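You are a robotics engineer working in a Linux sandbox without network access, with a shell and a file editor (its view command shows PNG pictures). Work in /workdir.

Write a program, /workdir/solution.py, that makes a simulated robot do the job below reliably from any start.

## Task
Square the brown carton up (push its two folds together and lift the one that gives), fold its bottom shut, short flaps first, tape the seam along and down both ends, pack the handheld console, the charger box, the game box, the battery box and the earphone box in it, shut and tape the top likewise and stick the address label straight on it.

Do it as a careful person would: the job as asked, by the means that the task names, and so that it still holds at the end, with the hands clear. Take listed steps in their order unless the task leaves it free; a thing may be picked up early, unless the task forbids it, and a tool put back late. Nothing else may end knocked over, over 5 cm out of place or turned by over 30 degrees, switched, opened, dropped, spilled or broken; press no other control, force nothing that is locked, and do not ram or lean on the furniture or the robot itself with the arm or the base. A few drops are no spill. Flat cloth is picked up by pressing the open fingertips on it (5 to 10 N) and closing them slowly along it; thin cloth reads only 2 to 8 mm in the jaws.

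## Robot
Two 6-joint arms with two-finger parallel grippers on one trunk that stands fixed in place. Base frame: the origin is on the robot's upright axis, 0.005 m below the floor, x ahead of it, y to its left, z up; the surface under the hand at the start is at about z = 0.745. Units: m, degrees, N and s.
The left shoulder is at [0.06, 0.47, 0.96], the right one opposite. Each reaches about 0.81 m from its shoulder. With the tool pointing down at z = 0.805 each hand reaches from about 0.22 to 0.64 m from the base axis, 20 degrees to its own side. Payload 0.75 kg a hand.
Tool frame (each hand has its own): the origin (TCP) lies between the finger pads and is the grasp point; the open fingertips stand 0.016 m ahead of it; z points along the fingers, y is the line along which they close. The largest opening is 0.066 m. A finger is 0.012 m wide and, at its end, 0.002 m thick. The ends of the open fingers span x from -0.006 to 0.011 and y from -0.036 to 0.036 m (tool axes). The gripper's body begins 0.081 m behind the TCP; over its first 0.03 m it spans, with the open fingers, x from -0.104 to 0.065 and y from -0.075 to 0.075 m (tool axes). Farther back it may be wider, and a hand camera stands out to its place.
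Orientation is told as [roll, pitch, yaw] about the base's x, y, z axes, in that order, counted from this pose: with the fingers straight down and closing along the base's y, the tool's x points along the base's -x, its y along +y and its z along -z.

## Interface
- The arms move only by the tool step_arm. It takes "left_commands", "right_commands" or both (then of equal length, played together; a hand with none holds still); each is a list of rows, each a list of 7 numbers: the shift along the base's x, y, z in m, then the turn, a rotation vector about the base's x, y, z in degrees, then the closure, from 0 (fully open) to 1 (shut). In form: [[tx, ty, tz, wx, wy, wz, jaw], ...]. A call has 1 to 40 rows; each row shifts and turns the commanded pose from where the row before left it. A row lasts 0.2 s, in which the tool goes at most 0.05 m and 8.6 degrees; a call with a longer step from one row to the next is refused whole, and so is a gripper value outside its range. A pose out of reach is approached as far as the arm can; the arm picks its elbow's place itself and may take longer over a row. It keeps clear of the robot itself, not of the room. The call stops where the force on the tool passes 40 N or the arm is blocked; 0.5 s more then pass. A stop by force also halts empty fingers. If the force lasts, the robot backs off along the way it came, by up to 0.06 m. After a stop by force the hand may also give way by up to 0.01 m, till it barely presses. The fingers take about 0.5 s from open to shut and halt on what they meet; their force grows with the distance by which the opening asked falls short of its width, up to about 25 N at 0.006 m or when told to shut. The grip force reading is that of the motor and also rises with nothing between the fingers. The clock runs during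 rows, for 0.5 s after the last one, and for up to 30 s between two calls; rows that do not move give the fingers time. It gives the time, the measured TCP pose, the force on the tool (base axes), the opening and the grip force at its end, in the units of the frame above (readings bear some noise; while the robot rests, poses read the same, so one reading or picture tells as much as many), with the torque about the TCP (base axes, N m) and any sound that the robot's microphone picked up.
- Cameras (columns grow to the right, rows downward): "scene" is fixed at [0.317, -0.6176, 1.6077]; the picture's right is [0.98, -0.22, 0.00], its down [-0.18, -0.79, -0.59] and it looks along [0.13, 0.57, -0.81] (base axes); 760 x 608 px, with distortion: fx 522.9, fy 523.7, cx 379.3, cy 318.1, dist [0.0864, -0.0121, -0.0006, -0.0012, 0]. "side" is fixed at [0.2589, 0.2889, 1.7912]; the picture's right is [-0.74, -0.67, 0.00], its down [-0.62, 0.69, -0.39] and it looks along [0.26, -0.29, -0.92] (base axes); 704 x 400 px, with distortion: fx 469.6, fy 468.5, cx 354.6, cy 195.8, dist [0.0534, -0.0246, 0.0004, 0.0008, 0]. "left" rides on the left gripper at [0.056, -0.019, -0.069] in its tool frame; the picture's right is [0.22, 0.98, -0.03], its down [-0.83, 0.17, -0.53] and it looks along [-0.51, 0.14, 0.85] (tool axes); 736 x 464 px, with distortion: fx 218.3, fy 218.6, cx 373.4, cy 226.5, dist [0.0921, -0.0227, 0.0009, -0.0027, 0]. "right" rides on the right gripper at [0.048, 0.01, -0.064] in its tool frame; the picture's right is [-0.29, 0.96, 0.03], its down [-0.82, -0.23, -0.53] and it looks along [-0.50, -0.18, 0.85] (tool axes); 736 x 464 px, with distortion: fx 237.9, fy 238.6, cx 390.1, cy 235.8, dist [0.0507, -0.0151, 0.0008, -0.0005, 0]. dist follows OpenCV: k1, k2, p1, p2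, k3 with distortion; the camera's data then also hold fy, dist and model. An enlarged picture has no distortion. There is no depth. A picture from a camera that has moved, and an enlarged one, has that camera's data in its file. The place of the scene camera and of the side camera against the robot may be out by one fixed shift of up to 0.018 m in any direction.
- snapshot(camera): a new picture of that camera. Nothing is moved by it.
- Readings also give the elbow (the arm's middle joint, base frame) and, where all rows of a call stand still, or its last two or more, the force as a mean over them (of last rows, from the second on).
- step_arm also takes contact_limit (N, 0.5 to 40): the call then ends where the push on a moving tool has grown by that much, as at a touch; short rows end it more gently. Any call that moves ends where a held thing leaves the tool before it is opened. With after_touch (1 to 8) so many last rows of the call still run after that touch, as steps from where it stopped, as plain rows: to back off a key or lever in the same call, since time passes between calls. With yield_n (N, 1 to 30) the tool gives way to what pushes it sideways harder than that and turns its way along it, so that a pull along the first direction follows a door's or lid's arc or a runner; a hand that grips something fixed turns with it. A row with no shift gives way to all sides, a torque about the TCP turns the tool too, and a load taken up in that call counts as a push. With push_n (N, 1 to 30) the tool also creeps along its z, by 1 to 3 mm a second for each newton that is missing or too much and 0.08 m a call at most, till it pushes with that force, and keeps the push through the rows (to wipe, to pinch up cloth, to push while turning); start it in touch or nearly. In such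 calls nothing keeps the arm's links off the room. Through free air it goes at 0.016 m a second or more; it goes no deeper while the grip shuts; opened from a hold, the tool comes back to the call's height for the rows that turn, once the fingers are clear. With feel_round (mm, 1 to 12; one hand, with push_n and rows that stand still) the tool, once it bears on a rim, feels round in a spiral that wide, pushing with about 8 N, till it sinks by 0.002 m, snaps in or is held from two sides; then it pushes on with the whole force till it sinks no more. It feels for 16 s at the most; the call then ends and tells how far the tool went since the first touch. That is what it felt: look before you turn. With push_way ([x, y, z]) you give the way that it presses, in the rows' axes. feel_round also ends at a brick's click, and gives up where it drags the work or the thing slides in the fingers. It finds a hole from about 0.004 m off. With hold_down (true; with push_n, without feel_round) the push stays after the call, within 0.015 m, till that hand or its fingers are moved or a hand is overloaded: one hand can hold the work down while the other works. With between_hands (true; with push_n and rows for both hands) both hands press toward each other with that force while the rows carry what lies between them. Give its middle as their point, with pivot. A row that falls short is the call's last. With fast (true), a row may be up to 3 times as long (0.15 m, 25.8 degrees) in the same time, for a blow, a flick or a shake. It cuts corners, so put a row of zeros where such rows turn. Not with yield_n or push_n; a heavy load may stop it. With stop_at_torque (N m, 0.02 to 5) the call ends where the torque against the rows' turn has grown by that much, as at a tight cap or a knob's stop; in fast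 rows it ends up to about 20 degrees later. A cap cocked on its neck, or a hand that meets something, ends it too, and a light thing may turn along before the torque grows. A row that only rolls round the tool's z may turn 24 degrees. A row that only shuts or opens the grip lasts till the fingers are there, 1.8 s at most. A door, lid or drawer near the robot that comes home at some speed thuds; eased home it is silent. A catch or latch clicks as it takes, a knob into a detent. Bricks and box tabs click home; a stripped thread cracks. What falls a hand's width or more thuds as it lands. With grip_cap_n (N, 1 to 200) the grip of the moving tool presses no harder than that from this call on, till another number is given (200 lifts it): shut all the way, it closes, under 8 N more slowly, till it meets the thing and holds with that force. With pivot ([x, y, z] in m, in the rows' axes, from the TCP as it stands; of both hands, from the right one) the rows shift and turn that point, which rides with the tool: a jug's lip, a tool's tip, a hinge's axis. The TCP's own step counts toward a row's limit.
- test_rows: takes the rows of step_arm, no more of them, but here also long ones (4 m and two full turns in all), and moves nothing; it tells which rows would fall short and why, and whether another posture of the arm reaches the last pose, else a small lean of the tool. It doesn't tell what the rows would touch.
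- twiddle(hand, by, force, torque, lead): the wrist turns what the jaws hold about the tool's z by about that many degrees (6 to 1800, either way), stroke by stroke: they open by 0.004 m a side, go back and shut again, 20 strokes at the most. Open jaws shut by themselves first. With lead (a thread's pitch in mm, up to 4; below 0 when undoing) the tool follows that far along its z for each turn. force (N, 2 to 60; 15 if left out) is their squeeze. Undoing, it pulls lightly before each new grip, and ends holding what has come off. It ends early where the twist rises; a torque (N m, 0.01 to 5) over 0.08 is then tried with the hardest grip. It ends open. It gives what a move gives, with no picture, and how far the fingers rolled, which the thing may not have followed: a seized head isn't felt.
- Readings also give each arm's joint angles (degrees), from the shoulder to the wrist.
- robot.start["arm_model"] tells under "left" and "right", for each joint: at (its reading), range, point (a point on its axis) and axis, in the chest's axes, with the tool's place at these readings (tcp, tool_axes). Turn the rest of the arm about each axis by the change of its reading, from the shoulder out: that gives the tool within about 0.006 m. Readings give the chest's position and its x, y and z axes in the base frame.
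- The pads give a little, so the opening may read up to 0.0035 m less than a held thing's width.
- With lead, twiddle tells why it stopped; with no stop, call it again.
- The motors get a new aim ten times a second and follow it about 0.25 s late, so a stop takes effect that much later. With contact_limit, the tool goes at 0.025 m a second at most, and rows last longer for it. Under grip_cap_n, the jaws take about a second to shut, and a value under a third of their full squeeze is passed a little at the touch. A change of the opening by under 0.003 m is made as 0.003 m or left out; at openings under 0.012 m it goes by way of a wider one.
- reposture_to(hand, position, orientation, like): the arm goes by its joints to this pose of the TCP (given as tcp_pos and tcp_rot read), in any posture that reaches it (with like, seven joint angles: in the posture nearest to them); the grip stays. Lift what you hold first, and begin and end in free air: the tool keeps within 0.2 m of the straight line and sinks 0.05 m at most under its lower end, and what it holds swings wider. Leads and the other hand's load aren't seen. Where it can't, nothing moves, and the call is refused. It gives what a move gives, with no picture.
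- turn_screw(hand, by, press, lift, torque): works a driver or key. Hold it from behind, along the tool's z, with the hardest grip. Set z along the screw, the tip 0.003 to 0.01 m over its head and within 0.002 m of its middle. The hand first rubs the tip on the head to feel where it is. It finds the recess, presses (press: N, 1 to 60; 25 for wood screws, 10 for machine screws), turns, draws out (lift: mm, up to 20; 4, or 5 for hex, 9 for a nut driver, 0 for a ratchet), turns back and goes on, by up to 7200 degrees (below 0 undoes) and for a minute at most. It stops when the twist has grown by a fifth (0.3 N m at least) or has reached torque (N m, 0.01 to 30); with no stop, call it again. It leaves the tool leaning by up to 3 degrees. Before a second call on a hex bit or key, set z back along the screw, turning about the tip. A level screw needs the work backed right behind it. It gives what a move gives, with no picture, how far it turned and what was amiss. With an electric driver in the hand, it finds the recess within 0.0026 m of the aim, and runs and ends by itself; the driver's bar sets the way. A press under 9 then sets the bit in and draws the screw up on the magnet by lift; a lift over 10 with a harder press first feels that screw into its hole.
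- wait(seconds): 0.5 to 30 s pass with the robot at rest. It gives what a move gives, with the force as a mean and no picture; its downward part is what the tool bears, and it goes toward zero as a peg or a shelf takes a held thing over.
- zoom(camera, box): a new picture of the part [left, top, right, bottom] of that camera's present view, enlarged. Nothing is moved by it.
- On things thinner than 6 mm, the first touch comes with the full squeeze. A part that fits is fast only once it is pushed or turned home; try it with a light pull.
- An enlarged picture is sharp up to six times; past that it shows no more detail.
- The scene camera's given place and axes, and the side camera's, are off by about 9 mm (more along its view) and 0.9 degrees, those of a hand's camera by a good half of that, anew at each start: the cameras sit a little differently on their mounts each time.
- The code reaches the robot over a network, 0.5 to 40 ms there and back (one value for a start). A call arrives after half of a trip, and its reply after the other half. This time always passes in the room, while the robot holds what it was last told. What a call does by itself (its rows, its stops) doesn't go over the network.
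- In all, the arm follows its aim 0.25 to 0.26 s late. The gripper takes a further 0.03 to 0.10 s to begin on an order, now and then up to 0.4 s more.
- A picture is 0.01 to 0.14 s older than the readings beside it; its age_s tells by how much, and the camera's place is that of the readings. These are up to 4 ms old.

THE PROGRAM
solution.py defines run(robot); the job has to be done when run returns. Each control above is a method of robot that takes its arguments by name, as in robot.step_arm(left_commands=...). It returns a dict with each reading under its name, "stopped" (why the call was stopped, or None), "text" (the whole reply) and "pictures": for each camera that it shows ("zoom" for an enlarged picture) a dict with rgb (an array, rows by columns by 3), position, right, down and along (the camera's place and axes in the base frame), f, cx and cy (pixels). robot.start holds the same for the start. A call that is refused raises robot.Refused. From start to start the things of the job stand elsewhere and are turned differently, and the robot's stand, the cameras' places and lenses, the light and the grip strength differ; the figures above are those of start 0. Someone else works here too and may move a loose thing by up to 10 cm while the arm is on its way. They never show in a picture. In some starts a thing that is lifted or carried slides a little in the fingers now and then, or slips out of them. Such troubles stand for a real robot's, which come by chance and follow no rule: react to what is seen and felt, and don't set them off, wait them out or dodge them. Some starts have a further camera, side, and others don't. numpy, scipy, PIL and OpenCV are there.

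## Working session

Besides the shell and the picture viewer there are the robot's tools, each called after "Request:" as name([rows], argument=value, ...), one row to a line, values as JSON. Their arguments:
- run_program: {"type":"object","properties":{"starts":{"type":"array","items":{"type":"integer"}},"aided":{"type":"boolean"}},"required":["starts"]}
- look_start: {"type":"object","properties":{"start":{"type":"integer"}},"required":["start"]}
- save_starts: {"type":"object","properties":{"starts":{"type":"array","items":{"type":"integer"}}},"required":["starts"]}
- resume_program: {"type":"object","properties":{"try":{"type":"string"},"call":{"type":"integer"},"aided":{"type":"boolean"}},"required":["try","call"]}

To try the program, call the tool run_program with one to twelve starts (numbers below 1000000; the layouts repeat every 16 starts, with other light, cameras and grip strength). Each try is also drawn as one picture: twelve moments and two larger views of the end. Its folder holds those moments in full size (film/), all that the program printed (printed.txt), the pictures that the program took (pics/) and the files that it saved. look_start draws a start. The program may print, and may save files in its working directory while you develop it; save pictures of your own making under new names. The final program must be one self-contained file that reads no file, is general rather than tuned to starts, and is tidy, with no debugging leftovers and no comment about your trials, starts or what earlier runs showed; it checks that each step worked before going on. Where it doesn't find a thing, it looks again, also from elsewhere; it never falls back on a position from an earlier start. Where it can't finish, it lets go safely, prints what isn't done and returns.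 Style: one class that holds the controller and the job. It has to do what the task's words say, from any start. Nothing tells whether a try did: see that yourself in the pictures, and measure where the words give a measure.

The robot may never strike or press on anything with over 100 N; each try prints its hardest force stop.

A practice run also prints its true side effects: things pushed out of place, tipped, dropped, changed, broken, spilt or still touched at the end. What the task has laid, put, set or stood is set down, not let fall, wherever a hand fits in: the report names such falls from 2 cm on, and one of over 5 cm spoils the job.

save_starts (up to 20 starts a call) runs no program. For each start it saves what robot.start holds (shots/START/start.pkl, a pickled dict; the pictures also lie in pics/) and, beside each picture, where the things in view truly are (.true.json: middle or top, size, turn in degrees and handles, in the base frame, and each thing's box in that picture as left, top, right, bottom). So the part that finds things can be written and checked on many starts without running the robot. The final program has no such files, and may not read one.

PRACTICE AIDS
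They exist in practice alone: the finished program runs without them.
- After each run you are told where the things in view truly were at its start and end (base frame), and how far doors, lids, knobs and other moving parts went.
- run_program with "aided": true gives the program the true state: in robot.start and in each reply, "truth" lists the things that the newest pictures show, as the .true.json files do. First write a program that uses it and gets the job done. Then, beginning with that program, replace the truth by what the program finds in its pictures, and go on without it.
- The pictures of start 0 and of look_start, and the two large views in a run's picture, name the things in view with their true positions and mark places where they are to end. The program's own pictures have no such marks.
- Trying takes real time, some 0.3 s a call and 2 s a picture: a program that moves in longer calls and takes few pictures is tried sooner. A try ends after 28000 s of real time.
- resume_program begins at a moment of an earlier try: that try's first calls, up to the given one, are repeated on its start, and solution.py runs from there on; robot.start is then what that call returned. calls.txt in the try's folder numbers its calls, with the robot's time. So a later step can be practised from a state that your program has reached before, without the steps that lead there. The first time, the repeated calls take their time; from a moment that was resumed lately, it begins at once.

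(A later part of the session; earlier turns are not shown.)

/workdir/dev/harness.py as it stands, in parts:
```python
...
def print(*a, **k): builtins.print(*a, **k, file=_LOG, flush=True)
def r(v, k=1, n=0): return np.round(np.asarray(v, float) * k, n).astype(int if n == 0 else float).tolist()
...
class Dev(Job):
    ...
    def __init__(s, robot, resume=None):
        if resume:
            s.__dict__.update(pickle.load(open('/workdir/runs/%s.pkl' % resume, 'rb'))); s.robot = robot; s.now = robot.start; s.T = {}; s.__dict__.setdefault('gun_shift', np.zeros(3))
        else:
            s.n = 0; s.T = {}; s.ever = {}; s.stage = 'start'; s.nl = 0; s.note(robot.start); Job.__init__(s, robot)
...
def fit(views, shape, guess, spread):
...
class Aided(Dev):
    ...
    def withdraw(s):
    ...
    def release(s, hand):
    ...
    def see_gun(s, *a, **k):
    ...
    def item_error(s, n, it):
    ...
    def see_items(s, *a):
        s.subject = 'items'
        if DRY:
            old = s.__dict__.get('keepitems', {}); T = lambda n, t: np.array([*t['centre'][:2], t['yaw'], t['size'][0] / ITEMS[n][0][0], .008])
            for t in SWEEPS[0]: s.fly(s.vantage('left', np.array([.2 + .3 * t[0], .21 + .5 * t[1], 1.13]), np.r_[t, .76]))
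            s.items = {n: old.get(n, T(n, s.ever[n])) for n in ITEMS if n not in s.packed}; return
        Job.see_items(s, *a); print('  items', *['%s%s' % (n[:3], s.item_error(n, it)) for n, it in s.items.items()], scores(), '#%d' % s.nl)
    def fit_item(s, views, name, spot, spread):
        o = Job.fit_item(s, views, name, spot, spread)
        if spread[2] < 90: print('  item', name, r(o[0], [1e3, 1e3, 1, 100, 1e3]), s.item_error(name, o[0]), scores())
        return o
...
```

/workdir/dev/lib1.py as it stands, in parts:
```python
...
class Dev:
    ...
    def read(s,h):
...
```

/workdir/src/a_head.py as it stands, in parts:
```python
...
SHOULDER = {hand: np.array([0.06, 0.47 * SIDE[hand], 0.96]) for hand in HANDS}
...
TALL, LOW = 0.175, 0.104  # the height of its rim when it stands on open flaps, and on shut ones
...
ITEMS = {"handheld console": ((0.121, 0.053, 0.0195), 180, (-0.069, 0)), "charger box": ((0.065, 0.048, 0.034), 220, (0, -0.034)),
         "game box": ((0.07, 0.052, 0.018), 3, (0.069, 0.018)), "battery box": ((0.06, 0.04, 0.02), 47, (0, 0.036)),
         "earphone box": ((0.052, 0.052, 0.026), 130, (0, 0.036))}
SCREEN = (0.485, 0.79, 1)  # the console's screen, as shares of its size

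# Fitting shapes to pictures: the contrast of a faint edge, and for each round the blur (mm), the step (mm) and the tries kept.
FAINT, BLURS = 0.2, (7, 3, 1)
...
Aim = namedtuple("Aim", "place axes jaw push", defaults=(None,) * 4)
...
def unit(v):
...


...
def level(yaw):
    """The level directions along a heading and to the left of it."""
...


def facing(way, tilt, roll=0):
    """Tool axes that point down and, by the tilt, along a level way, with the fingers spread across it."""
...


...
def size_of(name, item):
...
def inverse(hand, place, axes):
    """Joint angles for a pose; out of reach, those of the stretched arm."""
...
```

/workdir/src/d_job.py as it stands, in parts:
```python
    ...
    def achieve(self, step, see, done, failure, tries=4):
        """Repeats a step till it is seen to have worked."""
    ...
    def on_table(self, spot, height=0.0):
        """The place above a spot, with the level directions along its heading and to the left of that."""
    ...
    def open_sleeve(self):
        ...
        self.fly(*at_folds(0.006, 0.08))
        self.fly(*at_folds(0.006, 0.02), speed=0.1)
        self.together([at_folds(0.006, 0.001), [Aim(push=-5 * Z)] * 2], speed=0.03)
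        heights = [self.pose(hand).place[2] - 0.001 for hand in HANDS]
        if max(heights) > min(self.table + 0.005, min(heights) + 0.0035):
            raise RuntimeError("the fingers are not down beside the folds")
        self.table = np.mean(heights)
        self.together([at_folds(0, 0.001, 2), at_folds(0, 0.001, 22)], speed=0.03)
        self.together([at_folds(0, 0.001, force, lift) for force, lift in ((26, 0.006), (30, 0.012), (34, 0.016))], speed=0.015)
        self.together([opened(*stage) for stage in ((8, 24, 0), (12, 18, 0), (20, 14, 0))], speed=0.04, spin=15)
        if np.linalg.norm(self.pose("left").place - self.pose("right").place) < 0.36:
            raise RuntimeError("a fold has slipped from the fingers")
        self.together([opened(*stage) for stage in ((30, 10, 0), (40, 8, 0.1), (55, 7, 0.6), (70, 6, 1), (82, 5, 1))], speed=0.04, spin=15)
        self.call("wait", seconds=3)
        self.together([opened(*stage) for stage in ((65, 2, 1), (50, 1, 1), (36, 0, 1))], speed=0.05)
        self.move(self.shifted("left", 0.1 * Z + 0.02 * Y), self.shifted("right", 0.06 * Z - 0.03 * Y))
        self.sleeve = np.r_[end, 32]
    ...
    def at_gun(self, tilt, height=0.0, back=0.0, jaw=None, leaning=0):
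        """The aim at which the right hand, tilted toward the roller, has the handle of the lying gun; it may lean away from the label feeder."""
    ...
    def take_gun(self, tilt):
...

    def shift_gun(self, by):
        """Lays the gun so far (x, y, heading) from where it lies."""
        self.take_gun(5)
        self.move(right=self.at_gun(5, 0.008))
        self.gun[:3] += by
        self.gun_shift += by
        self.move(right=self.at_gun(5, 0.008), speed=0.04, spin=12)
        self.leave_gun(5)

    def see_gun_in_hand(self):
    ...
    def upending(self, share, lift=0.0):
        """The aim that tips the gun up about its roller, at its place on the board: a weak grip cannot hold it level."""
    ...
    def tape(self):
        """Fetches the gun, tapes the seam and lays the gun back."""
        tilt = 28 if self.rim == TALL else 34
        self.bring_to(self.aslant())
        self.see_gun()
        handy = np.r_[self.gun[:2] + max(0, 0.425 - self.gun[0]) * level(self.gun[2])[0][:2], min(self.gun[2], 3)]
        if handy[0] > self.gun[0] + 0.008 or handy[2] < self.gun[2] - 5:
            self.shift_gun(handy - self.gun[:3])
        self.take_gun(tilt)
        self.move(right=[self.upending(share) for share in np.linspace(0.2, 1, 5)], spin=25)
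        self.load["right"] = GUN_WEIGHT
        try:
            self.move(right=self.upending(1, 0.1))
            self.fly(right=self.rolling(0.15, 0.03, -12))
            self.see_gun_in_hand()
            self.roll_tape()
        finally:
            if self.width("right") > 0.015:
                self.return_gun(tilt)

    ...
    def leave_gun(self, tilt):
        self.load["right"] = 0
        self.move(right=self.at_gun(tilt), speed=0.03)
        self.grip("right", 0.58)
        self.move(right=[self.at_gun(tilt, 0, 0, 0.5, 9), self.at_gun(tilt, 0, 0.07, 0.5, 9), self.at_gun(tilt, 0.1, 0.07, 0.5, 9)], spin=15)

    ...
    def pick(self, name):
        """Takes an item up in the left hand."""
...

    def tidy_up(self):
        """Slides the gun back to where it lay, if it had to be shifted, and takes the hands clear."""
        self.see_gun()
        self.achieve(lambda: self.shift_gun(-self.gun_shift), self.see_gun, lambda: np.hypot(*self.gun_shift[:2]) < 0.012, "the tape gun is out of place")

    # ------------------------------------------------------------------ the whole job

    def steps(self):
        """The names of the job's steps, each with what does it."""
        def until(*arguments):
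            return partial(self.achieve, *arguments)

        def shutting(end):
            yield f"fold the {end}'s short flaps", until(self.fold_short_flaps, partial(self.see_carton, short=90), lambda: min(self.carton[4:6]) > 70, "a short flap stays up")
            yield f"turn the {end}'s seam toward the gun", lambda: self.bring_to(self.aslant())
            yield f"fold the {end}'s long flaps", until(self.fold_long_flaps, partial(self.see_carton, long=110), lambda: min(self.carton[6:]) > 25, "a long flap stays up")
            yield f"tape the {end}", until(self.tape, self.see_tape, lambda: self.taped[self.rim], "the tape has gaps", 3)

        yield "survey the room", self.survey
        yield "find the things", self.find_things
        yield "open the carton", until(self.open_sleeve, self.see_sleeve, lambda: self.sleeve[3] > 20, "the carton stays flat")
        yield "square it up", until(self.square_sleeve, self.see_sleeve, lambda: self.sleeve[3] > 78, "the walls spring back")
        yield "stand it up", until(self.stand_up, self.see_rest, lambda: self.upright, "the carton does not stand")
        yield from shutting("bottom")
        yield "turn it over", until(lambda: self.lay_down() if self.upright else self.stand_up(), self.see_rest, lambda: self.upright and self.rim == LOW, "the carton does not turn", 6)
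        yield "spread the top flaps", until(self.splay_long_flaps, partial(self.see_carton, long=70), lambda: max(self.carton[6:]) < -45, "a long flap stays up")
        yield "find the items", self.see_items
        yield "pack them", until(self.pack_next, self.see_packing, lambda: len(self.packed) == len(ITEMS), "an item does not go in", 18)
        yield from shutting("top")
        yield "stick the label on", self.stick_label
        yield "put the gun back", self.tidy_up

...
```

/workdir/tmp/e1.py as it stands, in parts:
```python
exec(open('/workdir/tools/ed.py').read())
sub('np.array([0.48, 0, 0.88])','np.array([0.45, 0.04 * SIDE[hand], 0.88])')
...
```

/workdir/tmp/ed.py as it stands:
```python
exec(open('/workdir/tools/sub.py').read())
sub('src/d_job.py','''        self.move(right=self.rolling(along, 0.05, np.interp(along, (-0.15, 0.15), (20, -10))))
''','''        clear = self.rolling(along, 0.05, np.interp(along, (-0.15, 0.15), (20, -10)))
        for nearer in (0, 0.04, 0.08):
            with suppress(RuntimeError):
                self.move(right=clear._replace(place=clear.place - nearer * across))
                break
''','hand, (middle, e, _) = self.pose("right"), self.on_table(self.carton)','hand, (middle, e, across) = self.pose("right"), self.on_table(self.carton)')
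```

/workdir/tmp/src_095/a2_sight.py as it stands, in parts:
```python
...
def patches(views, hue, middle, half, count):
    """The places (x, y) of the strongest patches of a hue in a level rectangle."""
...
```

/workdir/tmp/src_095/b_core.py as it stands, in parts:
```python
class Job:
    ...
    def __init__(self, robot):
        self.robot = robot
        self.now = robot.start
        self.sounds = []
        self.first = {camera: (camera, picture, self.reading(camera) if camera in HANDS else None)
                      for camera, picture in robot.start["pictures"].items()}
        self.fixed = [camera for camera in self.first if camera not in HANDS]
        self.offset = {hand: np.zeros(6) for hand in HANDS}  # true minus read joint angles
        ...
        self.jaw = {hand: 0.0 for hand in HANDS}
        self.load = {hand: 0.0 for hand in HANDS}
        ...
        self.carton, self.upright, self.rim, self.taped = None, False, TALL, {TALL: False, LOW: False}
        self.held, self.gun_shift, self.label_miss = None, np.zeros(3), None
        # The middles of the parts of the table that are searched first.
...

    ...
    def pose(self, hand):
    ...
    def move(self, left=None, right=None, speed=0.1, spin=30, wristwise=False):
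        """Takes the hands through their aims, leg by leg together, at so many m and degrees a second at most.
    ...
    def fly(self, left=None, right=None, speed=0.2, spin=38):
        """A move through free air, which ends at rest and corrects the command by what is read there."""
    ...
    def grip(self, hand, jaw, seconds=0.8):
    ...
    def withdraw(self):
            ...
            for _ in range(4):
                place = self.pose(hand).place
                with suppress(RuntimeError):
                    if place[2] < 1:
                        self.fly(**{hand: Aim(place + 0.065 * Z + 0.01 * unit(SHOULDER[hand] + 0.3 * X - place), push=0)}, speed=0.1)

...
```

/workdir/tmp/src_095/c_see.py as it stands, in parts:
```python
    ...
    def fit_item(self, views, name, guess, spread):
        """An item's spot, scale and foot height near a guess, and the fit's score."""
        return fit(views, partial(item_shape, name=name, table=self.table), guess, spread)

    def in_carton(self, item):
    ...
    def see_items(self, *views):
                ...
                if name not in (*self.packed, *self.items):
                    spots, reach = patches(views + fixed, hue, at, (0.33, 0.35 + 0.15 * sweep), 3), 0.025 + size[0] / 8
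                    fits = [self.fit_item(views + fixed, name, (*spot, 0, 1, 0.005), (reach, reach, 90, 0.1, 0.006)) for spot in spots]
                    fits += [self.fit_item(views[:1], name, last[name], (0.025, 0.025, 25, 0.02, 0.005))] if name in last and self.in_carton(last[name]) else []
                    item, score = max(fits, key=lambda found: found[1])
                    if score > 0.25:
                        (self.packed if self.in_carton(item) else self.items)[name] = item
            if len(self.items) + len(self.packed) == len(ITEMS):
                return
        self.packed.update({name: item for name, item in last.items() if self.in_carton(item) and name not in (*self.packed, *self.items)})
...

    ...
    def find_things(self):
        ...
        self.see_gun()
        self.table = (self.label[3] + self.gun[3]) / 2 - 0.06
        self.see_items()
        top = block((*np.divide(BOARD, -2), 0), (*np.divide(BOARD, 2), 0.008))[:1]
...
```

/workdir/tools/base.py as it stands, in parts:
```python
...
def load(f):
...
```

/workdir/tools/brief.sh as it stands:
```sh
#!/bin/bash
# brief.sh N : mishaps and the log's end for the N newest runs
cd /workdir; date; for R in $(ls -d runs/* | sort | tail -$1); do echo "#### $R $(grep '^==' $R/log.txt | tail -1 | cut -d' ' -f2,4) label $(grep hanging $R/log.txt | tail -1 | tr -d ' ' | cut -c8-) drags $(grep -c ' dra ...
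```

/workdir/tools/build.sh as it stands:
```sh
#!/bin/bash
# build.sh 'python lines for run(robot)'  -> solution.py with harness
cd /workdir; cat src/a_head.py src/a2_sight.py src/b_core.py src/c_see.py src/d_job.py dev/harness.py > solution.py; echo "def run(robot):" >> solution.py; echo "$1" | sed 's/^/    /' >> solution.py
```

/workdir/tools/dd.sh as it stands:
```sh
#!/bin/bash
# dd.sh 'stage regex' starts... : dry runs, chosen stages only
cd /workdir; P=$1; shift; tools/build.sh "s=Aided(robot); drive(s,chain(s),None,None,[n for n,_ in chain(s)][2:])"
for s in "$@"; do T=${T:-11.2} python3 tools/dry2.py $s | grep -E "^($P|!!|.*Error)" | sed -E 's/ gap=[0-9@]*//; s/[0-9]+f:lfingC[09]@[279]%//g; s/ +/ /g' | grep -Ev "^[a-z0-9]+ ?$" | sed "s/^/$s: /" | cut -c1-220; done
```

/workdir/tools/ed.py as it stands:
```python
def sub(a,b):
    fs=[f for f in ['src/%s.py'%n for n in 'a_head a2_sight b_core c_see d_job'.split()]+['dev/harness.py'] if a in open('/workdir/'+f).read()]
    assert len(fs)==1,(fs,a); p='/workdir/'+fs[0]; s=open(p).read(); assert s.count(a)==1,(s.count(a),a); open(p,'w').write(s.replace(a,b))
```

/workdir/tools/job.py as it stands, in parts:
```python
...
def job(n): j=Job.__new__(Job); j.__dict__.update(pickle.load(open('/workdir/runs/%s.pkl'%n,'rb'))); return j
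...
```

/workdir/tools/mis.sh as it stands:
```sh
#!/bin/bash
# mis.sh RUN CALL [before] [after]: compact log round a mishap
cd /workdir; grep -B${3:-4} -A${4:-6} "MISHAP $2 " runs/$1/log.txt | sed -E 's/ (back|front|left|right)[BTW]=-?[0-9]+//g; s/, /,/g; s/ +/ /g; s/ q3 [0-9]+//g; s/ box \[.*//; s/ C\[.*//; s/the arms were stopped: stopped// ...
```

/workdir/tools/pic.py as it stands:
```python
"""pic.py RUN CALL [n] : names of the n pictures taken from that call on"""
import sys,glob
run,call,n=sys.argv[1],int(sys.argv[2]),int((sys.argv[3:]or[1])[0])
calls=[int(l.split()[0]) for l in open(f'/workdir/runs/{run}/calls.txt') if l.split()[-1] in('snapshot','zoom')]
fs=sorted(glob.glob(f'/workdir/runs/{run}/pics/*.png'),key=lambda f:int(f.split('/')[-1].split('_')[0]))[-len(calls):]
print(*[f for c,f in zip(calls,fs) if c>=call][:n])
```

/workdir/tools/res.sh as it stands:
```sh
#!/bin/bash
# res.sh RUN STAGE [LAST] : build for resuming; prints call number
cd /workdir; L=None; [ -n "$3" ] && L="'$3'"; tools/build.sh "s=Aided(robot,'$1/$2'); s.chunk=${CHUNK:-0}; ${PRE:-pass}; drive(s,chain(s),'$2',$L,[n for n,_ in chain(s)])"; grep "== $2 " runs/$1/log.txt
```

```bash
cd /workdir && tools/mis.sh 097_start14 83 5 0 | cut -c1-150; echo; for f in runs/09[57]*/log.txt; do awk '/^== open/{f=1} /^== square/{exit} f' $f | grep -v MISHAP | python3 -c "
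import sys,re,numpy as np
o=[]
for l in sys.stdin:
    F=[np.linalg.norm(eval(x)) for x in re.findall(r'F (\[.*?\])',l)]
    if len(F)==2 and max(F)>14: o.append('%d/%d@%s'%(*F,(re.findall(r'(?:left|right)W=(\d+)',l)+['?'])[0]))
print('$f'[5:-8],*o)"; done
```

```text
 79 l [478,239,757] err [0,0,1] F [0,0,-1] w65.9/0 r [436,-154,758] err [0,0,1] F [0,1,-2] w65.9/0
 80 l [479,240,737] err [1,0,0] F [7,-2,9] w65.9/0 r [435,-156,736] err [0,-2,-3] F [1,0,1] w65.9/0
 81 l [476,232,737] err [0,-1,1] F [3,19,8] w65.9/0 r [433,-143,738] err [-3,6,0] F [-2,-19,1] w65.9/0
 82 l [476,233,737] err [-1,0,-1] F [4,29,5] w65.9/0 r [435,-140,756] err [-1,8,2] F [-5,-30,1] w65.9/0
 83 l [476,233,737] err [-1,0,-1] F [3,-1,3] w65.9/0 r [436,-140,754] err [-1,-1,-27] F [8,6,3] w65.9/0
 MISHAP 83  in row 4 (right hand): the force on the tool passed its limit at 40 N (the readings are from after the stop)

095_start0 15/6@2 23/22@2 33/30@7 11/15@19
095_start10 22/21@2 30/23@6 12/14@19 6/18@84
095_start11 24/20@2 29/29@5 16/11@20
095_start14 21/16@2 32/27@9
095_start15 21/19@2 31/18@3 15/12@20 4/15@83
095_start3 21/23@2 31/29@8
097_start10 20/15@2 28/23@2
097_start14 20/19@2 29/30@8 23/23@2 29/31@8 14/12@19
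097_start15 21/20@2 31/18@3 16/13@20
097_start33 20/20@2 30/26@9
097_start34 20/18@2 28/26@9
097_start5 23/22@2 30/32@6 14/16@18
```

```bash
cd /workdir && sed -n '/^def size_of/,/^def [a-z_]*(/p' src/a*.py | head -8; sed -n '/^def item_shape/,/^def tape_contrast/p' src/a2_sight.py | cut -c1-220; sed -n '/^def fit(/,/^def [a-z_]*(.*):$/p' src/a2_sight.py | cut -c1-220
```

```text
def size_of(name, item):
    return item[3] * np.array(ITEMS[name][0])


def forward(hand, q):
def item_shape(rows, name, table):
    """An item: x, y, heading, its size as a share of the usual one, and the height of its foot."""
    plates = block((-0.5, -0.5, 0), (0.5, 0.5, 1))
    if "console" in name:
        plates = np.vstack([plates * [1, 1, 0.7] + 0.15 * Z, *[plates[:1] * SCREEN] * 2])
    plates = placed(rows, np.multiply.outer(rows[:, 3], plates * ITEMS[name][0]), table + rows[:, 4])
    return edges_of(plates), plates


def gun_body():
    """The gun's lines and plates in its own axes."""
    handle, hub = block((-0.153, -0.027, -0.015), (-0.024, -0.007, 0.015)), block(ROLL - 0.046, ROLL + [0.046, 0.046, 0.02])[:1]
    roll, roller = circle(ROLL + 0.024 * Z, 0.054), circle(ROLLER + 0.026 * Z, 0.012, 10)
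    tape = swept(np.array([[0.085, 0.0335, -0.024]]), np.array([0.131, -0.056, -0.024]), 0.048 * Z)
    lines = [edges_of(np.vstack([handle[:1], handle[:1] - 0.03 * Z, tape])[None])[0], roll, roll - 0.048 * Z, circle(ROLL + 0.024 * Z, 0.0375), roller, roller]
    return np.vstack(lines), np.vstack([handle, tape, hub, hub - 0.04 * Z, swept(roll[:, 0], roll[:, 1], -0.048 * Z)])


def feeder_body():
    """The lines and plates of the feeder with its label, in the label's axes."""
    label = block((-LABEL[0] / 2, -LABEL[1] / 2, 0), (LABEL[0] / 2, LABEL[1] / 2, 0))[:1]
    feeder = block((-0.026, -0.058, -0.075), (0.084, 0.058, -0.003))
    return edges_of(np.vstack([label, label, label, feeder[:1]])[None])[0], np.vstack([label, feeder])


def fingers_body():
    """The lines and plates of the open fingers, in the tool's axes."""
    corners = np.array([[[x, side * (0.033 + y), -back] for x, y in ((-half, inner), (half, inner), (half, outer), (-half, outer))]
                        for back, half, inner, outer in ((0, 0.002, 0, 0.003), (0.07, 0.026, 0.005, 0.029)) for side in (-1, 1)])
    tips, roots = corners[:2], corners[2:]
    return np.stack([tips, roots], 2).reshape(-1, 2, 3), swept(tips[:, 0], tips[:, 1], -0.07 * Z)


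def rigid_shape(body, rows):
    """A rigid body that lies level: x, y, heading and height."""
    return [placed(rows, part[None], rows[:, 3]) for part in body]


def without_fingers(view, arm, width):
    """A hand camera's view with its own fingers blacked out."""
    rgb, back = view.rgb.copy(), np.linspace(0, 0.09, 30)[:, None]
    for side in (-1, 1):
        finger = np.vstack([(x * (0.006 + 0.33 * back) * X + side * (width / 2 + y) * Y - back * Z) for x in (-1, 1) for y in (0.08 * back - 0.001, 0.003 + 0.6 * back)])
        finger = arm.place + finger @ arm.axes.T
        cv2.fillConvexPoly(rgb, cv2.convexHull(np.int32(project(view, finger[(finger - view.place) @ view.axes[:, 2] > 0.01]))), 0)
    return view._replace(rgb=rgb)


def hue_match(rgb, hue):
    """How strongly each pixel has a hue."""
    hues, saturation, value = cv2.split(cv2.cvtColor(np.float32(rgb / 255), cv2.COLOR_RGB2HSV))
    return np.exp(-(wrap(hues - hue) / 20) ** 2) * saturation ** 3 * np.clip(value * 10 - 1, 0, 1)


def patches(views, hue, middle, half, count):
    """The places (x, y) of the strongest patches of a hue in a level rectangle."""
    points = grid(middle, X, Y, *half, 0.003)
    strength = sum(hue_match(rgb, hue) * seen for rgb, seen in (resample(view, points) for view in views))
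    strength = cv2.GaussianBlur(strength, None, 6) - cv2.GaussianBlur(strength, None, 16)
    peaks = (strength == cv2.dilate(strength, np.ones((25, 25)))) & (strength >= 0.4 * strength.max())
    return points[peaks][np.argsort(-strength[peaks])[:count], :2]


def loose_shape(body, place, axes, rows):
    """A rigid body in the air: its shift and turn, in its own axes, from a pose."""
    turned = (axes @ turn(rows[:, 3:])).transpose(0, 2, 1)[:, None]
    return [(place + rows[:, :3] @ axes.T)[:, None, None] + part @ turned for part in body]


def label_shape(rows):
    """A label that droops from its near end: x, y and heading as if it lay level, its height, its droop and its roll."""
    slopes = rows[:, 4:5] * (1 - np.linspace(1, 0, 6) ** 3)
    spine = np.cumsum(np.pad(LABEL[0] / 6 * lean(X, -Z, slopes), ((0, 0), (1, 0), (0, 0))), 1) - LABEL[0] / 2 * X
    across = LABEL[1] * lean(Y, -Z, rows[:, 5:6])
    plates = placed(rows, swept(spine[:, :-1] - across / 2, spine[:, 1:] - across / 2, across), rows[:, 3])
    return edges_of(plates)[:, [3, 21, *range(0, 24, 2)]], plates


def tape_contrast(view, places, normals, across):
def fit(views, shape, guess, spread):
    """The parameters of a shape under which its edges best match those in the views, and how well they do (0 to 1).

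    The shape turns rows of parameters into line segments and the plates that hide them."""
    rng, guess, spread = np.random.default_rng(0), np.array(guess, float), np.array(spread, float)
    lines = shape(np.vstack([guess, guess + np.diag(spread) / 100]))[0]
    lever = 100 * np.abs(lines[1:] - lines[0]).max((1, 2, 3))
    middle, lengths = lines[0].mean((0, 1)), np.linalg.norm(lines[0, :, 1] - lines[0, :, 0], axis=1)
    views = [facing_view(view, middle, round(np.linalg.norm(lines[0] - middle, axis=2).max() + spread[0] + 0.02, 2)) for view in views]
    fields = [edge_fields(view) for view in views]
    counts = np.ceil(200 * lengths / lengths.sum()).astype(int)
    line, share = np.repeat(np.arange(len(counts)), counts), np.float32(np.concatenate([(np.arange(n) + rng.uniform(0.2, 0.8)) / n for n in counts]))

    def scores(tries, blur):
        lines, plates = shape(tries)
        points = lines[0, line, 0] + share[:, None] * (lines[0, line, 1] - lines[0, line, 0])
        total, weight = 0, 0
        for view, field in zip(views, fields):
            shown = unhidden(view, plates[0], points)
            local = np.float32((lines - view.place) @ view.axes)
            ends = (local[..., 0] + 1j * local[..., 1]) * np.float32(view.focal[0]) / np.maximum(local[..., 2], 0.01)
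            run = ends[..., 1] - ends[..., 0]
            pixels = ends[:, line[shown], 0] + share[shown] * run[:, line[shown]]
            row, column = (np.clip(part + np.float32(view.centre[0] + 0.5), 0, len(view.rgb) - 1).astype(np.int32) for part in (pixels.imag, pixels.real))
            total += (field[blur][row, column] * ((run.conj() / (np.abs(run) + 1e-3)) ** 2)[:, line[shown]]).real.sum(1)
            weight += view.rgb[row[0], column[0]].any(1).sum()
        return total / max(weight, 1)

    best, count = guess[None], int(np.clip(np.prod(lever[:3] / 0.007), 1000, 16000))
    tries = guess + spread * rng.uniform(-1, 1, (count, len(guess))) * np.minimum(rng.uniform(0, 6, (count, 1)), 1)
    for blur, step, keep in ROUNDS:
        tries = np.vstack([best, np.clip(tries, guess - spread, guess + spread)])
        score = scores(tries, blur)
        order = np.argsort(-score)
        cells = np.round((tries[order] - guess)[:, :3] / np.maximum(spread[:3], 1e-9) * lever[:3] / (step / 1000))
        best = tries[order[np.sort(np.unique(cells, axis=0, return_index=True)[1])[:keep]]]
        noise = rng.standard_t(1.5, (400, len(guess))) * (rng.random((400, len(guess))) < 3 / (len(guess) + 1))
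        tries = best[np.arange(400) % len(best)] + noise * spread * np.minimum(step / 1000 / np.maximum(lever, 1e-9), 0.5)
    return best[0], score.max()


def placed(rows, points, height=0.0):
```

```bash
cd /workdir && python3 - <<'EOF'
import json,glob,collections
C=collections.defaultdict(collections.Counter)
for d in glob.glob('shots/*'):
    T={t['name']:t for f in glob.glob(d+'/pics/*.true.json') for t in json.load(open(f))['things']}
    for n,t in T.items():
        if 'carton' not in n: C[n][round(t.get('tilt',-1)/10)*10]+=1
for n,c in C.items(): print(n,dict(c))
EOF
grep -n "^  gun " runs/097_start14/log.txt runs/097_start34/log.txt | cut -d: -f3 | cut -c1-32 | uniq | tr -s ' ' | tr '\n' ';'; python3 tools/pic.py 097_start14 179 2; python3 tools/pic.py 097_start14 484 2; python3 tools/pic.py 097_start34 463 2
```

```text
handheld console {0: 68}
charger box {0: 68}
game box {0: 68}
battery box {0: 68}
earphone box {0: 68}
address label {0: 68}
black job board {0: 21}
red tape gun {0: 17}
label feeder {0: 6}
black plug {90: 6}
red plug {90: 6}
yellow plug {90: 5}
cream job board {0: 6}
white plug {90: 4}
 gun [423, -260, -11, 773] err ; gun [481, -280, -26, 772] [0.; gun [480, -280, -26, 773] err ; gun [483, -281, -26, 773] err ; gun [482, -281, -26, 773] err ; gun [504, -298, -19, 774] [0.; gun [504, -299, -18, 773] err ; gun [512, -294, -20, 772] [0.; gun [420, -309, -12, 783] err ; gun [420, -309, -12, 784] err ; gun [420, -308, -12, 783] err ; gun [417, -306, -12, 783] err ; gun [417, -306, -11, 784] err ; gun [413, -310, -15, 783] [0.; gun [412, -309, -15, 784] err ; gun [424, -313, -14, 785] err ; gun [425, -313, -14, 783] [0.; gun [425, -313, -14, 784] err ; gun [412, -307, -14, 784] [0.;/workdir/runs/097_start14/pics/209_zoom.png /workdir/runs/097_start14/pics/210_zoom.png
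/workdir/runs/097_start14/pics/533_zoom.png /workdir/runs/097_start14/pics/534_zoom.png
/workdir/runs/097_start34/pics/510_zoom.png /workdir/runs/097_start34/pics/511_zoom.png
```

```bash
cd /workdir && python3 tools/mont.py tmp/v.png 3 0.5 runs/097_start14/pics/209_zoom.png runs/097_start14/pics/533_zoom.png runs/097_start34/pics/510_zoom.png; grep -n "heard" runs/097_start14/log.txt | head -3
```

```text
(no output)
```

View /workdir/tmp/v.png

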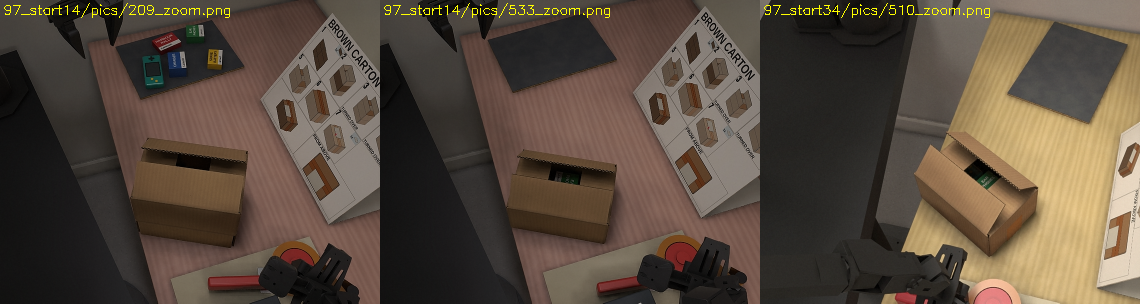

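```bash
cd /workdir && python3 - <<'EOF'
exec(open('tools/ed.py').read())
sub("""((26, 0.006), (30, 0.012), (34, 0.016))""","""((25, 0.006), (28, 0.012), (30, 0.018))""")
sub("""    def shift_gun(self, by):
        \"\"\"Lays the gun so far (x, y, heading) from where it lies.\"\"\"
        self.take_gun(5)
        self.move(right=self.at_gun(5, 0.008))
        self.gun[:3] += by
        self.gun_shift += by
        self.move(right=self.at_gun(5, 0.008), speed=0.04, spin=12)
        self.leave_gun(5)
""","""    def shift_gun(self, spot):
        self.take_gun(5)
        self.move(right=self.at_gun(5, 0.008))
        self.gun[:3] = spot
        self.move(right=self.at_gun(5, 0.008), speed=0.04, spin=12)
        self.leave_gun(5)

    def bring_gun_to(self, spot):
        \"\"\"Sees that the gun lies at a spot, or a little ahead of it.\"\"\"
        def there():
            return np.all(np.abs(self.gun[:3] - spot - (0.012, 0, -3)) < (0.021, 0.02, 8))

        self.see_gun()
        self.achieve(partial(self.shift_gun, spot), self.see_gun, there, "the tape gun is out of place")
""")
sub("""        self.see_gun()
        handy = np.r_[self.gun[:2] + max(0, 0.425 - self.gun[0]) * level(self.gun[2])[0][:2], min(self.gun[2], 3)]
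        if handy[0] > self.gun[0] + 0.008 or handy[2] < self.gun[2] - 5:
            self.shift_gun(handy - self.gun[:3])
""","""        self.bring_gun_to(np.r_[home[:2] + max(0, 0.425 - home[0]) * level(home[2])[0][:2], min(home[2], 3)])
""")
sub("""        \"\"\"Fetches the gun, tapes the seam and lays the gun back.\"\"\"
        tilt = 28 if self.rim == TALL else 34
""","""        \"\"\"Fetches the gun from where the hand clears the robot's bench, tapes the seam and lays the gun back.\"\"\"
        tilt, home = 28 if self.rim == TALL else 35, self.gun_home
""")
sub("""        self.move(right=self.at_gun(tilt), speed=0.03)
        self.grip("right", 0.58)""","""        self.move(right=self.upending(0), speed=0.03)
        self.grip("right", 0.58)""")
sub("""    def tidy_up(self):
        \"\"\"Slides the gun back to where it lay, if it had to be shifted, and takes the hands clear.\"\"\"
        self.see_gun()
        self.achieve(lambda: self.shift_gun(-self.gun_shift), self.see_gun, lambda: np.hypot(*self.gun_shift[:2]) < 0.012, "the tape gun is out of place")

""","")
sub("""yield "put the gun back", self.tidy_up""","""yield "put the gun back", lambda: self.bring_gun_to(self.gun_home)""")
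sub("""self.held, self.gun_shift, self.label_miss = None, np.zeros(3), None""","""self.gun_home, self.held, self.label_miss = None, None, None""")
sub("""        self.table = (self.label[3] + self.gun[3]) / 2 - 0.06
""","""        self.gun_home, self.table = self.gun[:3].copy(), (self.label[3] + self.gun[3]) / 2 - 0.06
""")
sub(""""the tape has gaps", 3)""",""""the tape has gaps", 5)""")
sub("""                place = self.pose(hand).place
                with suppress(RuntimeError):
                    if place[2] < 1:
                        self.fly(**{hand: Aim(place + 0.065 * Z + 0.01 * unit(SHOULDER[hand] + 0.3 * X - place), push=0)}, speed=0.1)""",
"""                place, inward = self.pose(hand).place, np.interp(self.goal[hand][2], (35, 55), (0.045, 0.01))
                with suppress(RuntimeError):
                    if place[2] < 1:
                        self.fly(**{hand: Aim(place + 0.065 * Z + inward * unit(SHOULDER[hand] + 0.3 * X - place), push=0)}, speed=0.1)""")
# faces
sub("""SCREEN = (0.485, 0.79, 1)  # the console's screen, as shares of its size
""","""SCREEN = (0.485, 0.79, 1)  # the console's screen, as shares of its size
FACES = [[0, 1, 2], [0, 2, 1], [1, 2, 0], [0, 1, 2]]  # the order of an item's sizes: face up, on its side, on its end, face down
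""")
sub("""    return item[3] * np.array(ITEMS[name][0])
""","""    return item[3] * np.array(ITEMS[name][0])[FACES[int(item[5])]]
""")
sub("""its size as a share of the usual one, and the height of its foot.\"\"\"""","""its size as a share of the usual one, the height of its foot, and the face that it lies on.\"\"\"""")
sub("""    if "console" in name:
""","""    if "console" in name and not rows[0, 5]:
""")
sub("""np.multiply.outer(rows[:, 3], plates * ITEMS[name][0])""","""np.multiply.outer(rows[:, 3] / rows[0, 3], plates * size_of(name, rows[0]))""")
sub("""        \"\"\"An item's spot, scale and foot height near a guess, and the fit's score.\"\"\"
        return fit(views, partial(item_shape, name=name, table=self.table), guess, spread)""",
"""        \"\"\"An item near a guess, on the same face, and the fit's score, which counts for less on an unusual face.\"\"\"
        item, score = fit(views, partial(item_shape, name=name, table=self.table), guess, (*spread, 0))
        return item, score - 0.06 * bool(item[5])""")
sub("""                    spots, reach = patches(views + fixed, hue, at, (0.33, 0.35 + 0.15 * sweep), 3), 0.025 + size[0] / 8
                    fits = [self.fit_item(views + fixed, name, (*spot, 0, 1, 0.005), (reach, reach, 90, 0.1, 0.006)) for spot in spots]
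                    fits += [self.fit_item(views[:1], name, last[name], (0.025, 0.025, 25, 0.02, 0.005))] if name in last and self.in_carton(last[name]) else []
                    item, score = max(fits, key=lambda found: found[1])
""","""                    spots, reach = patches(views + fixed, hue, at, (0.33, 0.35 + 0.15 * sweep), 3), 0.025 + size[0] / 8
                    fits = [self.fit_item(views[:1], name, last[name], (0.025, 0.025, 25, 0.02, 0.005))] if name in last and self.in_carton(last[name]) else []
                    for face in range(len(FACES)):
                        fits += [self.fit_item(views + fixed, name, (*spot, 0, 1, 0.005, face), (reach, reach, 90, 0.1, 0.006)) for spot in spots]
                        item, score = max(fits, key=lambda found: found[1])
                        if score > 0.42:
                            break
""")
h=open('dev/harness.py').read()
h=h.replace("s.__dict__.setdefault('gun_shift', np.zeros(3))","s.__dict__.setdefault('gun_home', s.gun[:3].copy()); s.items, s.packed = ({n: np.r_[v, 0][:6] for n, v in d.items()} for d in (s.items, s.packed))")
h=h.replace("t['size'][0] / ITEMS[n][0][0], .008])","t['size'][0] / ITEMS[n][0][0], .008, 0])").replace("r(o[0], [1e3, 1e3, 1, 100, 1e3])","r(o[0], [1e3, 1e3, 1, 100, 1e3, 1])")
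h=h.replace("['%s%s' % (n[:3], s.item_error(n, it))","['%s%s%s' % (n[:3], '*' * int(it[5]), s.item_error(n, it))")
open('dev/harness.py','w').write(h)
EOF
tools/dd.sh 'tape|pack|tidy' 0 3 12; grep '^== pack' runs/097_start5/log.txt; grep -E "^  (item|drag)" runs/097_start5/log.txt | grep -v items | cut -c1-60 | head -8
```

```text
0: tape1 rq5=19@64 rlim=8@64 rz=43@95
0: pack lq3=35@155 llim=5@154
0: tape2 225:rbodyF10@100% 226:rbodyF10@6% 256:rbodyF10@100% 257:rbodyF10@8% 258:rbodyF11@2% rq5=18@243 rlim=9@234 rz=-2@257
3: tape1 rq5=20@80 rz=47@98
3: pack lq3=43@206 llim=8@193
3: tape2 234:rbodyF10@100% 235:rbodyF10@6% 265:rbodyF10@100% 266:rbodyF10@8% 267:rbodyF11@3% rq5=19@253 rz=2@266
12: tape1 75:rT114@8% 87:rT112@100% rq3=51@100 rq5=20@80 rz=44@65
12: pack lq3=44@203 lq5=21@196 llim=8@188 lz=3@175
12: tape2 238:rT114@8% 239:rT113@3% 250:rT113@100% 251:rT113@9% 253:rT112@10% rq5=19@247 rlim=6@237 rz=2@228
== pack call 258 t 462 cpu 40
  item handheld console [499, 467, -9, 99, 8] [3, -1, 0, 0] 
  item handheld console [437, 117, -3, 100, 4] [0, 0, 0, -3]
  item charger box [479, 366, -69, 96, 9] [3, 1, 0, 0] [0.64
  item charger box [399, 50, -3, 96, 11] [-1, 1, 0, 7] [0.23
  item game box [591, 381, -62, 97, 6] [3, -1, 0, -2] [0.65]
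  item game box [448, -24, -4, 98, 2] [-1, -3, 0, -4] [0.16,
  item battery box [523, 250, 14, 97, 7] [1, -2, 0, -1] [0.6
  item battery box [469, 50, -5, 97, 1] [-1, -1, -2, -3] [0.
```

```bash
cd /workdir && sed -i 's/max(0, 0.425 - home\[0\])/max(0, 0.435 - home[0])/' src/d_job.py && cat > tmp/pre.py <<'EOF'
for name, tilt, roll in (('charger box', 88, 0), ('earphone box', 88, 0), ('handheld console', 112, 0)):
    try:
        it = s.items[name]; s.pick(name); at = s.on_table(it, .11)[0] + .03 * X
        s.fly(Aim(at + .08 * Z, facing(X, 20)))
        s.fly([Aim(at + .05 * Z, facing(X, tilt)), Aim(at + (tilt - 90) / 500 * Z)]); s.release('left'); s.fly(Aim(at + .12 * Z, facing(X, 70)))
    except RuntimeError as e: print('NOTE', name, e); s.withdraw()
s.see_items()
EOF
grep -n "^def facing" -A4 src/a_head.py; PRE="exec(open('/workdir/tmp/pre.py').read())" tools/res.sh 097_start5 pack pack
```

```text
109:def facing(way, tilt, roll=0):
110-    """Tool axes that point down and, by the tilt, along a level way, with the fingers spread across it."""
111-    return turn(roll * way) @ tool(lean(-Z, way, tilt), np.cross(Z, way))
112-
113-
== pack call 258 t 462 cpu 40
```

Request:
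resume_program(try="097_start5", call=258, aided=true)

```text
start 5: the program ran to its end; ended at 729 s after 210 calls; force stops 0; side effects: none; picture: runs/098_start5/film.png
truly, at the start (base frame, m): brown carton middle [0.47, 0.054, 0.746], turned -92.0 degrees; handheld console middle [0.485, 0.475, 0.762], turned 163.0 degrees; brown carton inside top [0.425, 0.055, 0.823], turned -92.0 degrees; charger box middle [0.451, 0.376, 0.769], turned 103.0 degrees; game box middle [0.564, 0.378, 0.761], turned 110.0 degrees; battery box middle [0.482, 0.258, 0.762], turned -174.0 degrees; earphone box middle [0.587, 0.277, 0.765], turned -155.0 degrees; address label middle [0.418, -0.393, 0.828], turned -88.0 degrees; brown carton back bottom flap middle [0.377, -0.093, 0.755], turned to 0.0 degrees (shut 90.0, open 0.0); brown carton right bottom flap middle [0.379, -0.128, 0.749], turned to -0.0 degrees (shut 90.0, open 0.0); brown carton front bottom flap middle [0.381, 0.057, 0.746], turned to 0.0 degrees (shut 90.0, open 0.0); brown carton back wall middle [0.465, -0.096, 0.755], turned to 178.0 degrees (shut 90.0, open 0.0); brown carton left bottom flap middle [0.386, 0.092, 0.753], turned to 0.0 degrees (shut 90.0, open 0.0); brown carton right wall middle [0.464, -0.131, 0.749], turned to 2.0 degrees (shut 90.0, open 0.0); brown carton left wall middle [0.471, 0.089, 0.753], turned to 2.0 degrees (shut 90.0, open 0.0); brown carton back top flap middle [0.554, -0.099, 0.755], turned to 0.0 degrees (shut 90.0, open 0.0)
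truly, at the end (base frame, m): brown carton middle [0.508, 0.048, 0.797], turned -92.0 degrees; handheld console middle [0.439, 0.12, 0.762], turned 178.0 degrees; brown carton inside top [0.431, 0.051, 0.752], turned -92.0 degrees; charger box middle [0.399, 0.051, 0.764], turned 177.0 degrees; game box middle [0.45, -0.022, 0.76], turned 177.0 degrees; battery box middle [0.471, 0.052, 0.758], turned 178.0 degrees; earphone box middle [0.47, 0.05, 0.78], turned -2.0 degrees; address label middle [0.418, -0.393, 0.828], turned -88.0 degrees; brown carton right top flap middle [0.427, -0.061, 0.882], turned to -0.0 degrees (shut 90.0, open 0.0); brown carton back top flap middle [0.321, 0.055, 0.866], turned to -61.2 degrees (shut 90.0, open 0.0); brown carton right wall middle [0.427, -0.061, 0.797], turned to 89.4 degrees (shut 90.0, open 0.0); brown carton back wall middle [0.355, 0.053, 0.797], turned to 90.6 degrees (shut 90.0, open 0.0); brown carton left top flap middle [0.436, 0.162, 0.882], turned to 0.4 degrees (shut 90.0, open 0.0); red tape gun middle [0.471, -0.272, 0.781], turned 1.0 degrees; brown carton right bottom flap middle [0.428, -0.023, 0.75], turned to 89.9 degrees (shut 90.0, open 0.0); brown carton front top flap middle [0.542, 0.047, 0.864], turned to -63.6 degrees (shut 90.0, open 0.0)
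truly, parts that move: brown carton back bottom flap turns from 90 (shut) to 0 (open) degrees: 0 at the start, -2.4 to 90.3 on the way, 90.2 at the end; brown carton right bottom flap turns from 90 (shut) to 0 (open) degrees: -0 at the start, -0 to 141 on the way, 89.9 at the end; brown carton front bottom flap turns from 90 (shut) to 0 (open) degrees: 0 at the start, -0.8 to 90.3 on the way, 90.2 at the end; brown carton back wall turns from 90 (shut) to 0 (open) degrees: 178 at the start, 45 to 178 on the way, 90.6 at the end; brown carton left bottom flap turns from 90 (shut) to 0 (open) degrees: 0 at the start, 0 to 142 on the way, 89.9 at the end; brown carton right wall turns from 90 (shut) to 0 (open) degrees: 2 at the start, 2 to 135 on the way, 89.4 at the end; brown carton left wall turns from 90 (shut) to 0 (open) degrees: 2 at the start, 2 to 135 on the way, 89.4 at the end; brown carton back top flap turns from 90 (shut) to 0 (open) degrees: 0 at the start, -103.8 to 0.8 on the way, -61.2 at the end
```

```bash
cd /workdir && tools/brief.sh 1; R=$(ls runs | sort | tail -1); grep -E "^  (items|inside|clasp|drag)" runs/$R/log.txt | tr -d ' ' | cut -c1-330
```

```text
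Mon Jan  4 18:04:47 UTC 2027
#### runs/098_start5 end 468 label  drags 0 tapes 0
 NOTE charger box the left hand cannot get to [0.51 0.36 0.85]
 MISHAP 265 the left hand cannot get to [0.51 0.36 0.85]
 NOTE handheld console the left hand cannot get to [0.53 0.47 0.9 ]
 MISHAP 311 the left hand cannot get to [0.53 0.47 0.9 ]
claspthechargerbox[46.6,45.0]
clasptheearphonebox[50.4,48.5]
claspthehandheldconsole[52.4,54.5]
itemshan[0,-3,0,3]cha[2,-1,-1,-1]gam[3,-1,-1,-1]bat[2,-1,-1,-2]ear[2,-2,0,-1][0.44,0.33,0.51,0.52,0.38,0.17,0.14,0.38,0.57]#36
claspthehandheldconsole[52.1,54.5]
itemscha[2,0,0,-1]gam[2,-1,-1,-1]bat[1,0,0,-1]ear[2,-2,0,-1][0.22,0.51,0.52,0.38,0.14,0.11,0.38,0.57]#42
insidehan[-70,4,17]/0
claspthechargerbox[46.4,45.0]
itemsgam[2,-1,-2,-1]bat[1,0,0,0]ear[2,-2,0,-1][0.25,0.52,0.38,0.15,0.13,0.38,0.57]#48
insidecha[1,-33,20]/0
claspthegamebox[49.9,49.0]
itemsbat[1,0,0,-1]ear[2,-2,1,-2][0.16,0.49,0.17,0.38,0.15,0.14,0.38,0.57]#54
insidegam[72,22,15]/0
claspthebatterybox[39.2,37.7]
itemsearNone[0.26,0.57]#60
insidebat[-206,82,17]/0
clasptheearphonebox[49.8,48.5]
items[0.28]#66
insideear[-1,38,35]/180
```

```bash
cd /workdir && cat > tmp/pre.py <<'EOF'
for name, tilt, h, x in (('charger box', 74, .05, .66), ('handheld console', 102, .12, .68), ('earphone box', 76, .045, .67)):
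    try:
        it = s.items[name]; s.pick(name); at = s.on_table(it, h)[0]; at[0] = x
        s.fly(Aim(at + .1 * Z - .1 * X, facing(X, 20)))
        s.fly([Aim(at + .08 * Z, facing(X, tilt)), Aim(at)]); s.release('left'); s.fly(Aim(at + .08 * Z - .03 * X)); s.fly(Aim(at + .15 * Z - .15 * X, facing(X, 20)))
    except RuntimeError as e: print('NOTE', name, e); s.withdraw()
s.see_items()
EOF
python3 - <<'EOF'
exec(open('/workdir/tools/job.py').read())
for x in (.6,.66,.72):
  for y,t,h in ((.37,74,.05),(.47,102,.12)):
    print(x,t,*[inverse('left',np.array([x,y,.745+h]),facing(level(a)[0],t)).round().astype(int) for a in (0,-40,-70)])
EOF
```

```text
0.6 74 [ -17   43  118  160   56 -173] [   5   46  109 -126   58  159] [ 11  56  83 -86  72 137]
0.6 102 [  0  49 119 180  90 180] [  20   53  102 -122   89  159] [ 23  65  70 -96 101 134]
0.66 74 [ -14   48  104  161   47 -171] [   4   51   94 -121   52  150] [ 10  65  62 -83  73 124]
0.66 102 [  0  52 105 180  79 180] [  17   59   87 -124   82  151] [  21   76   44 -100   97  120]
0.72 74 [ -12   54   88  160   37 -167] [   4   59   75 -113   46  137] [  9  89  11 -76  77  97]
0.72 102 [  0  57  89 180  69 180] [  15   66   67 -124   75  142] [  19   91   11 -102   91  103]
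```

```bash
cd /workdir && cat > tmp/pre.py <<'EOF'
W = level(-30)[0]
for name, tilt, h, x, y in (('handheld console', 102, .12, .62, .48), ('charger box', 74, .05, .47, .38)):
    try:
        it = s.items[name]; s.pick(name); at = s.on_table((x, y, 0), h)[0]
        s.fly(Aim(np.r_[.48, y, .95], facing(X, 20))); s.fly(Aim(np.r_[.5, y - .1, .95], facing(level(-70)[0], 45)))
        s.fly([Aim(at + .1 * Z, facing(W, tilt)), Aim(at)]); s.release('left'); s.fly(Aim(at + .1 * Z - .03 * W)); s.fly(Aim(np.r_[.5, y - .1, .95], facing(level(-70)[0], 45)))
    except RuntimeError as e: print('NOTE', name, e); s.withdraw()
s.see_items()
EOF
PRE="exec(open('/workdir/tmp/pre.py').read())" tools/res.sh 097_start5 pack pack
```

```text
== pack call 258 t 462 cpu 40
```

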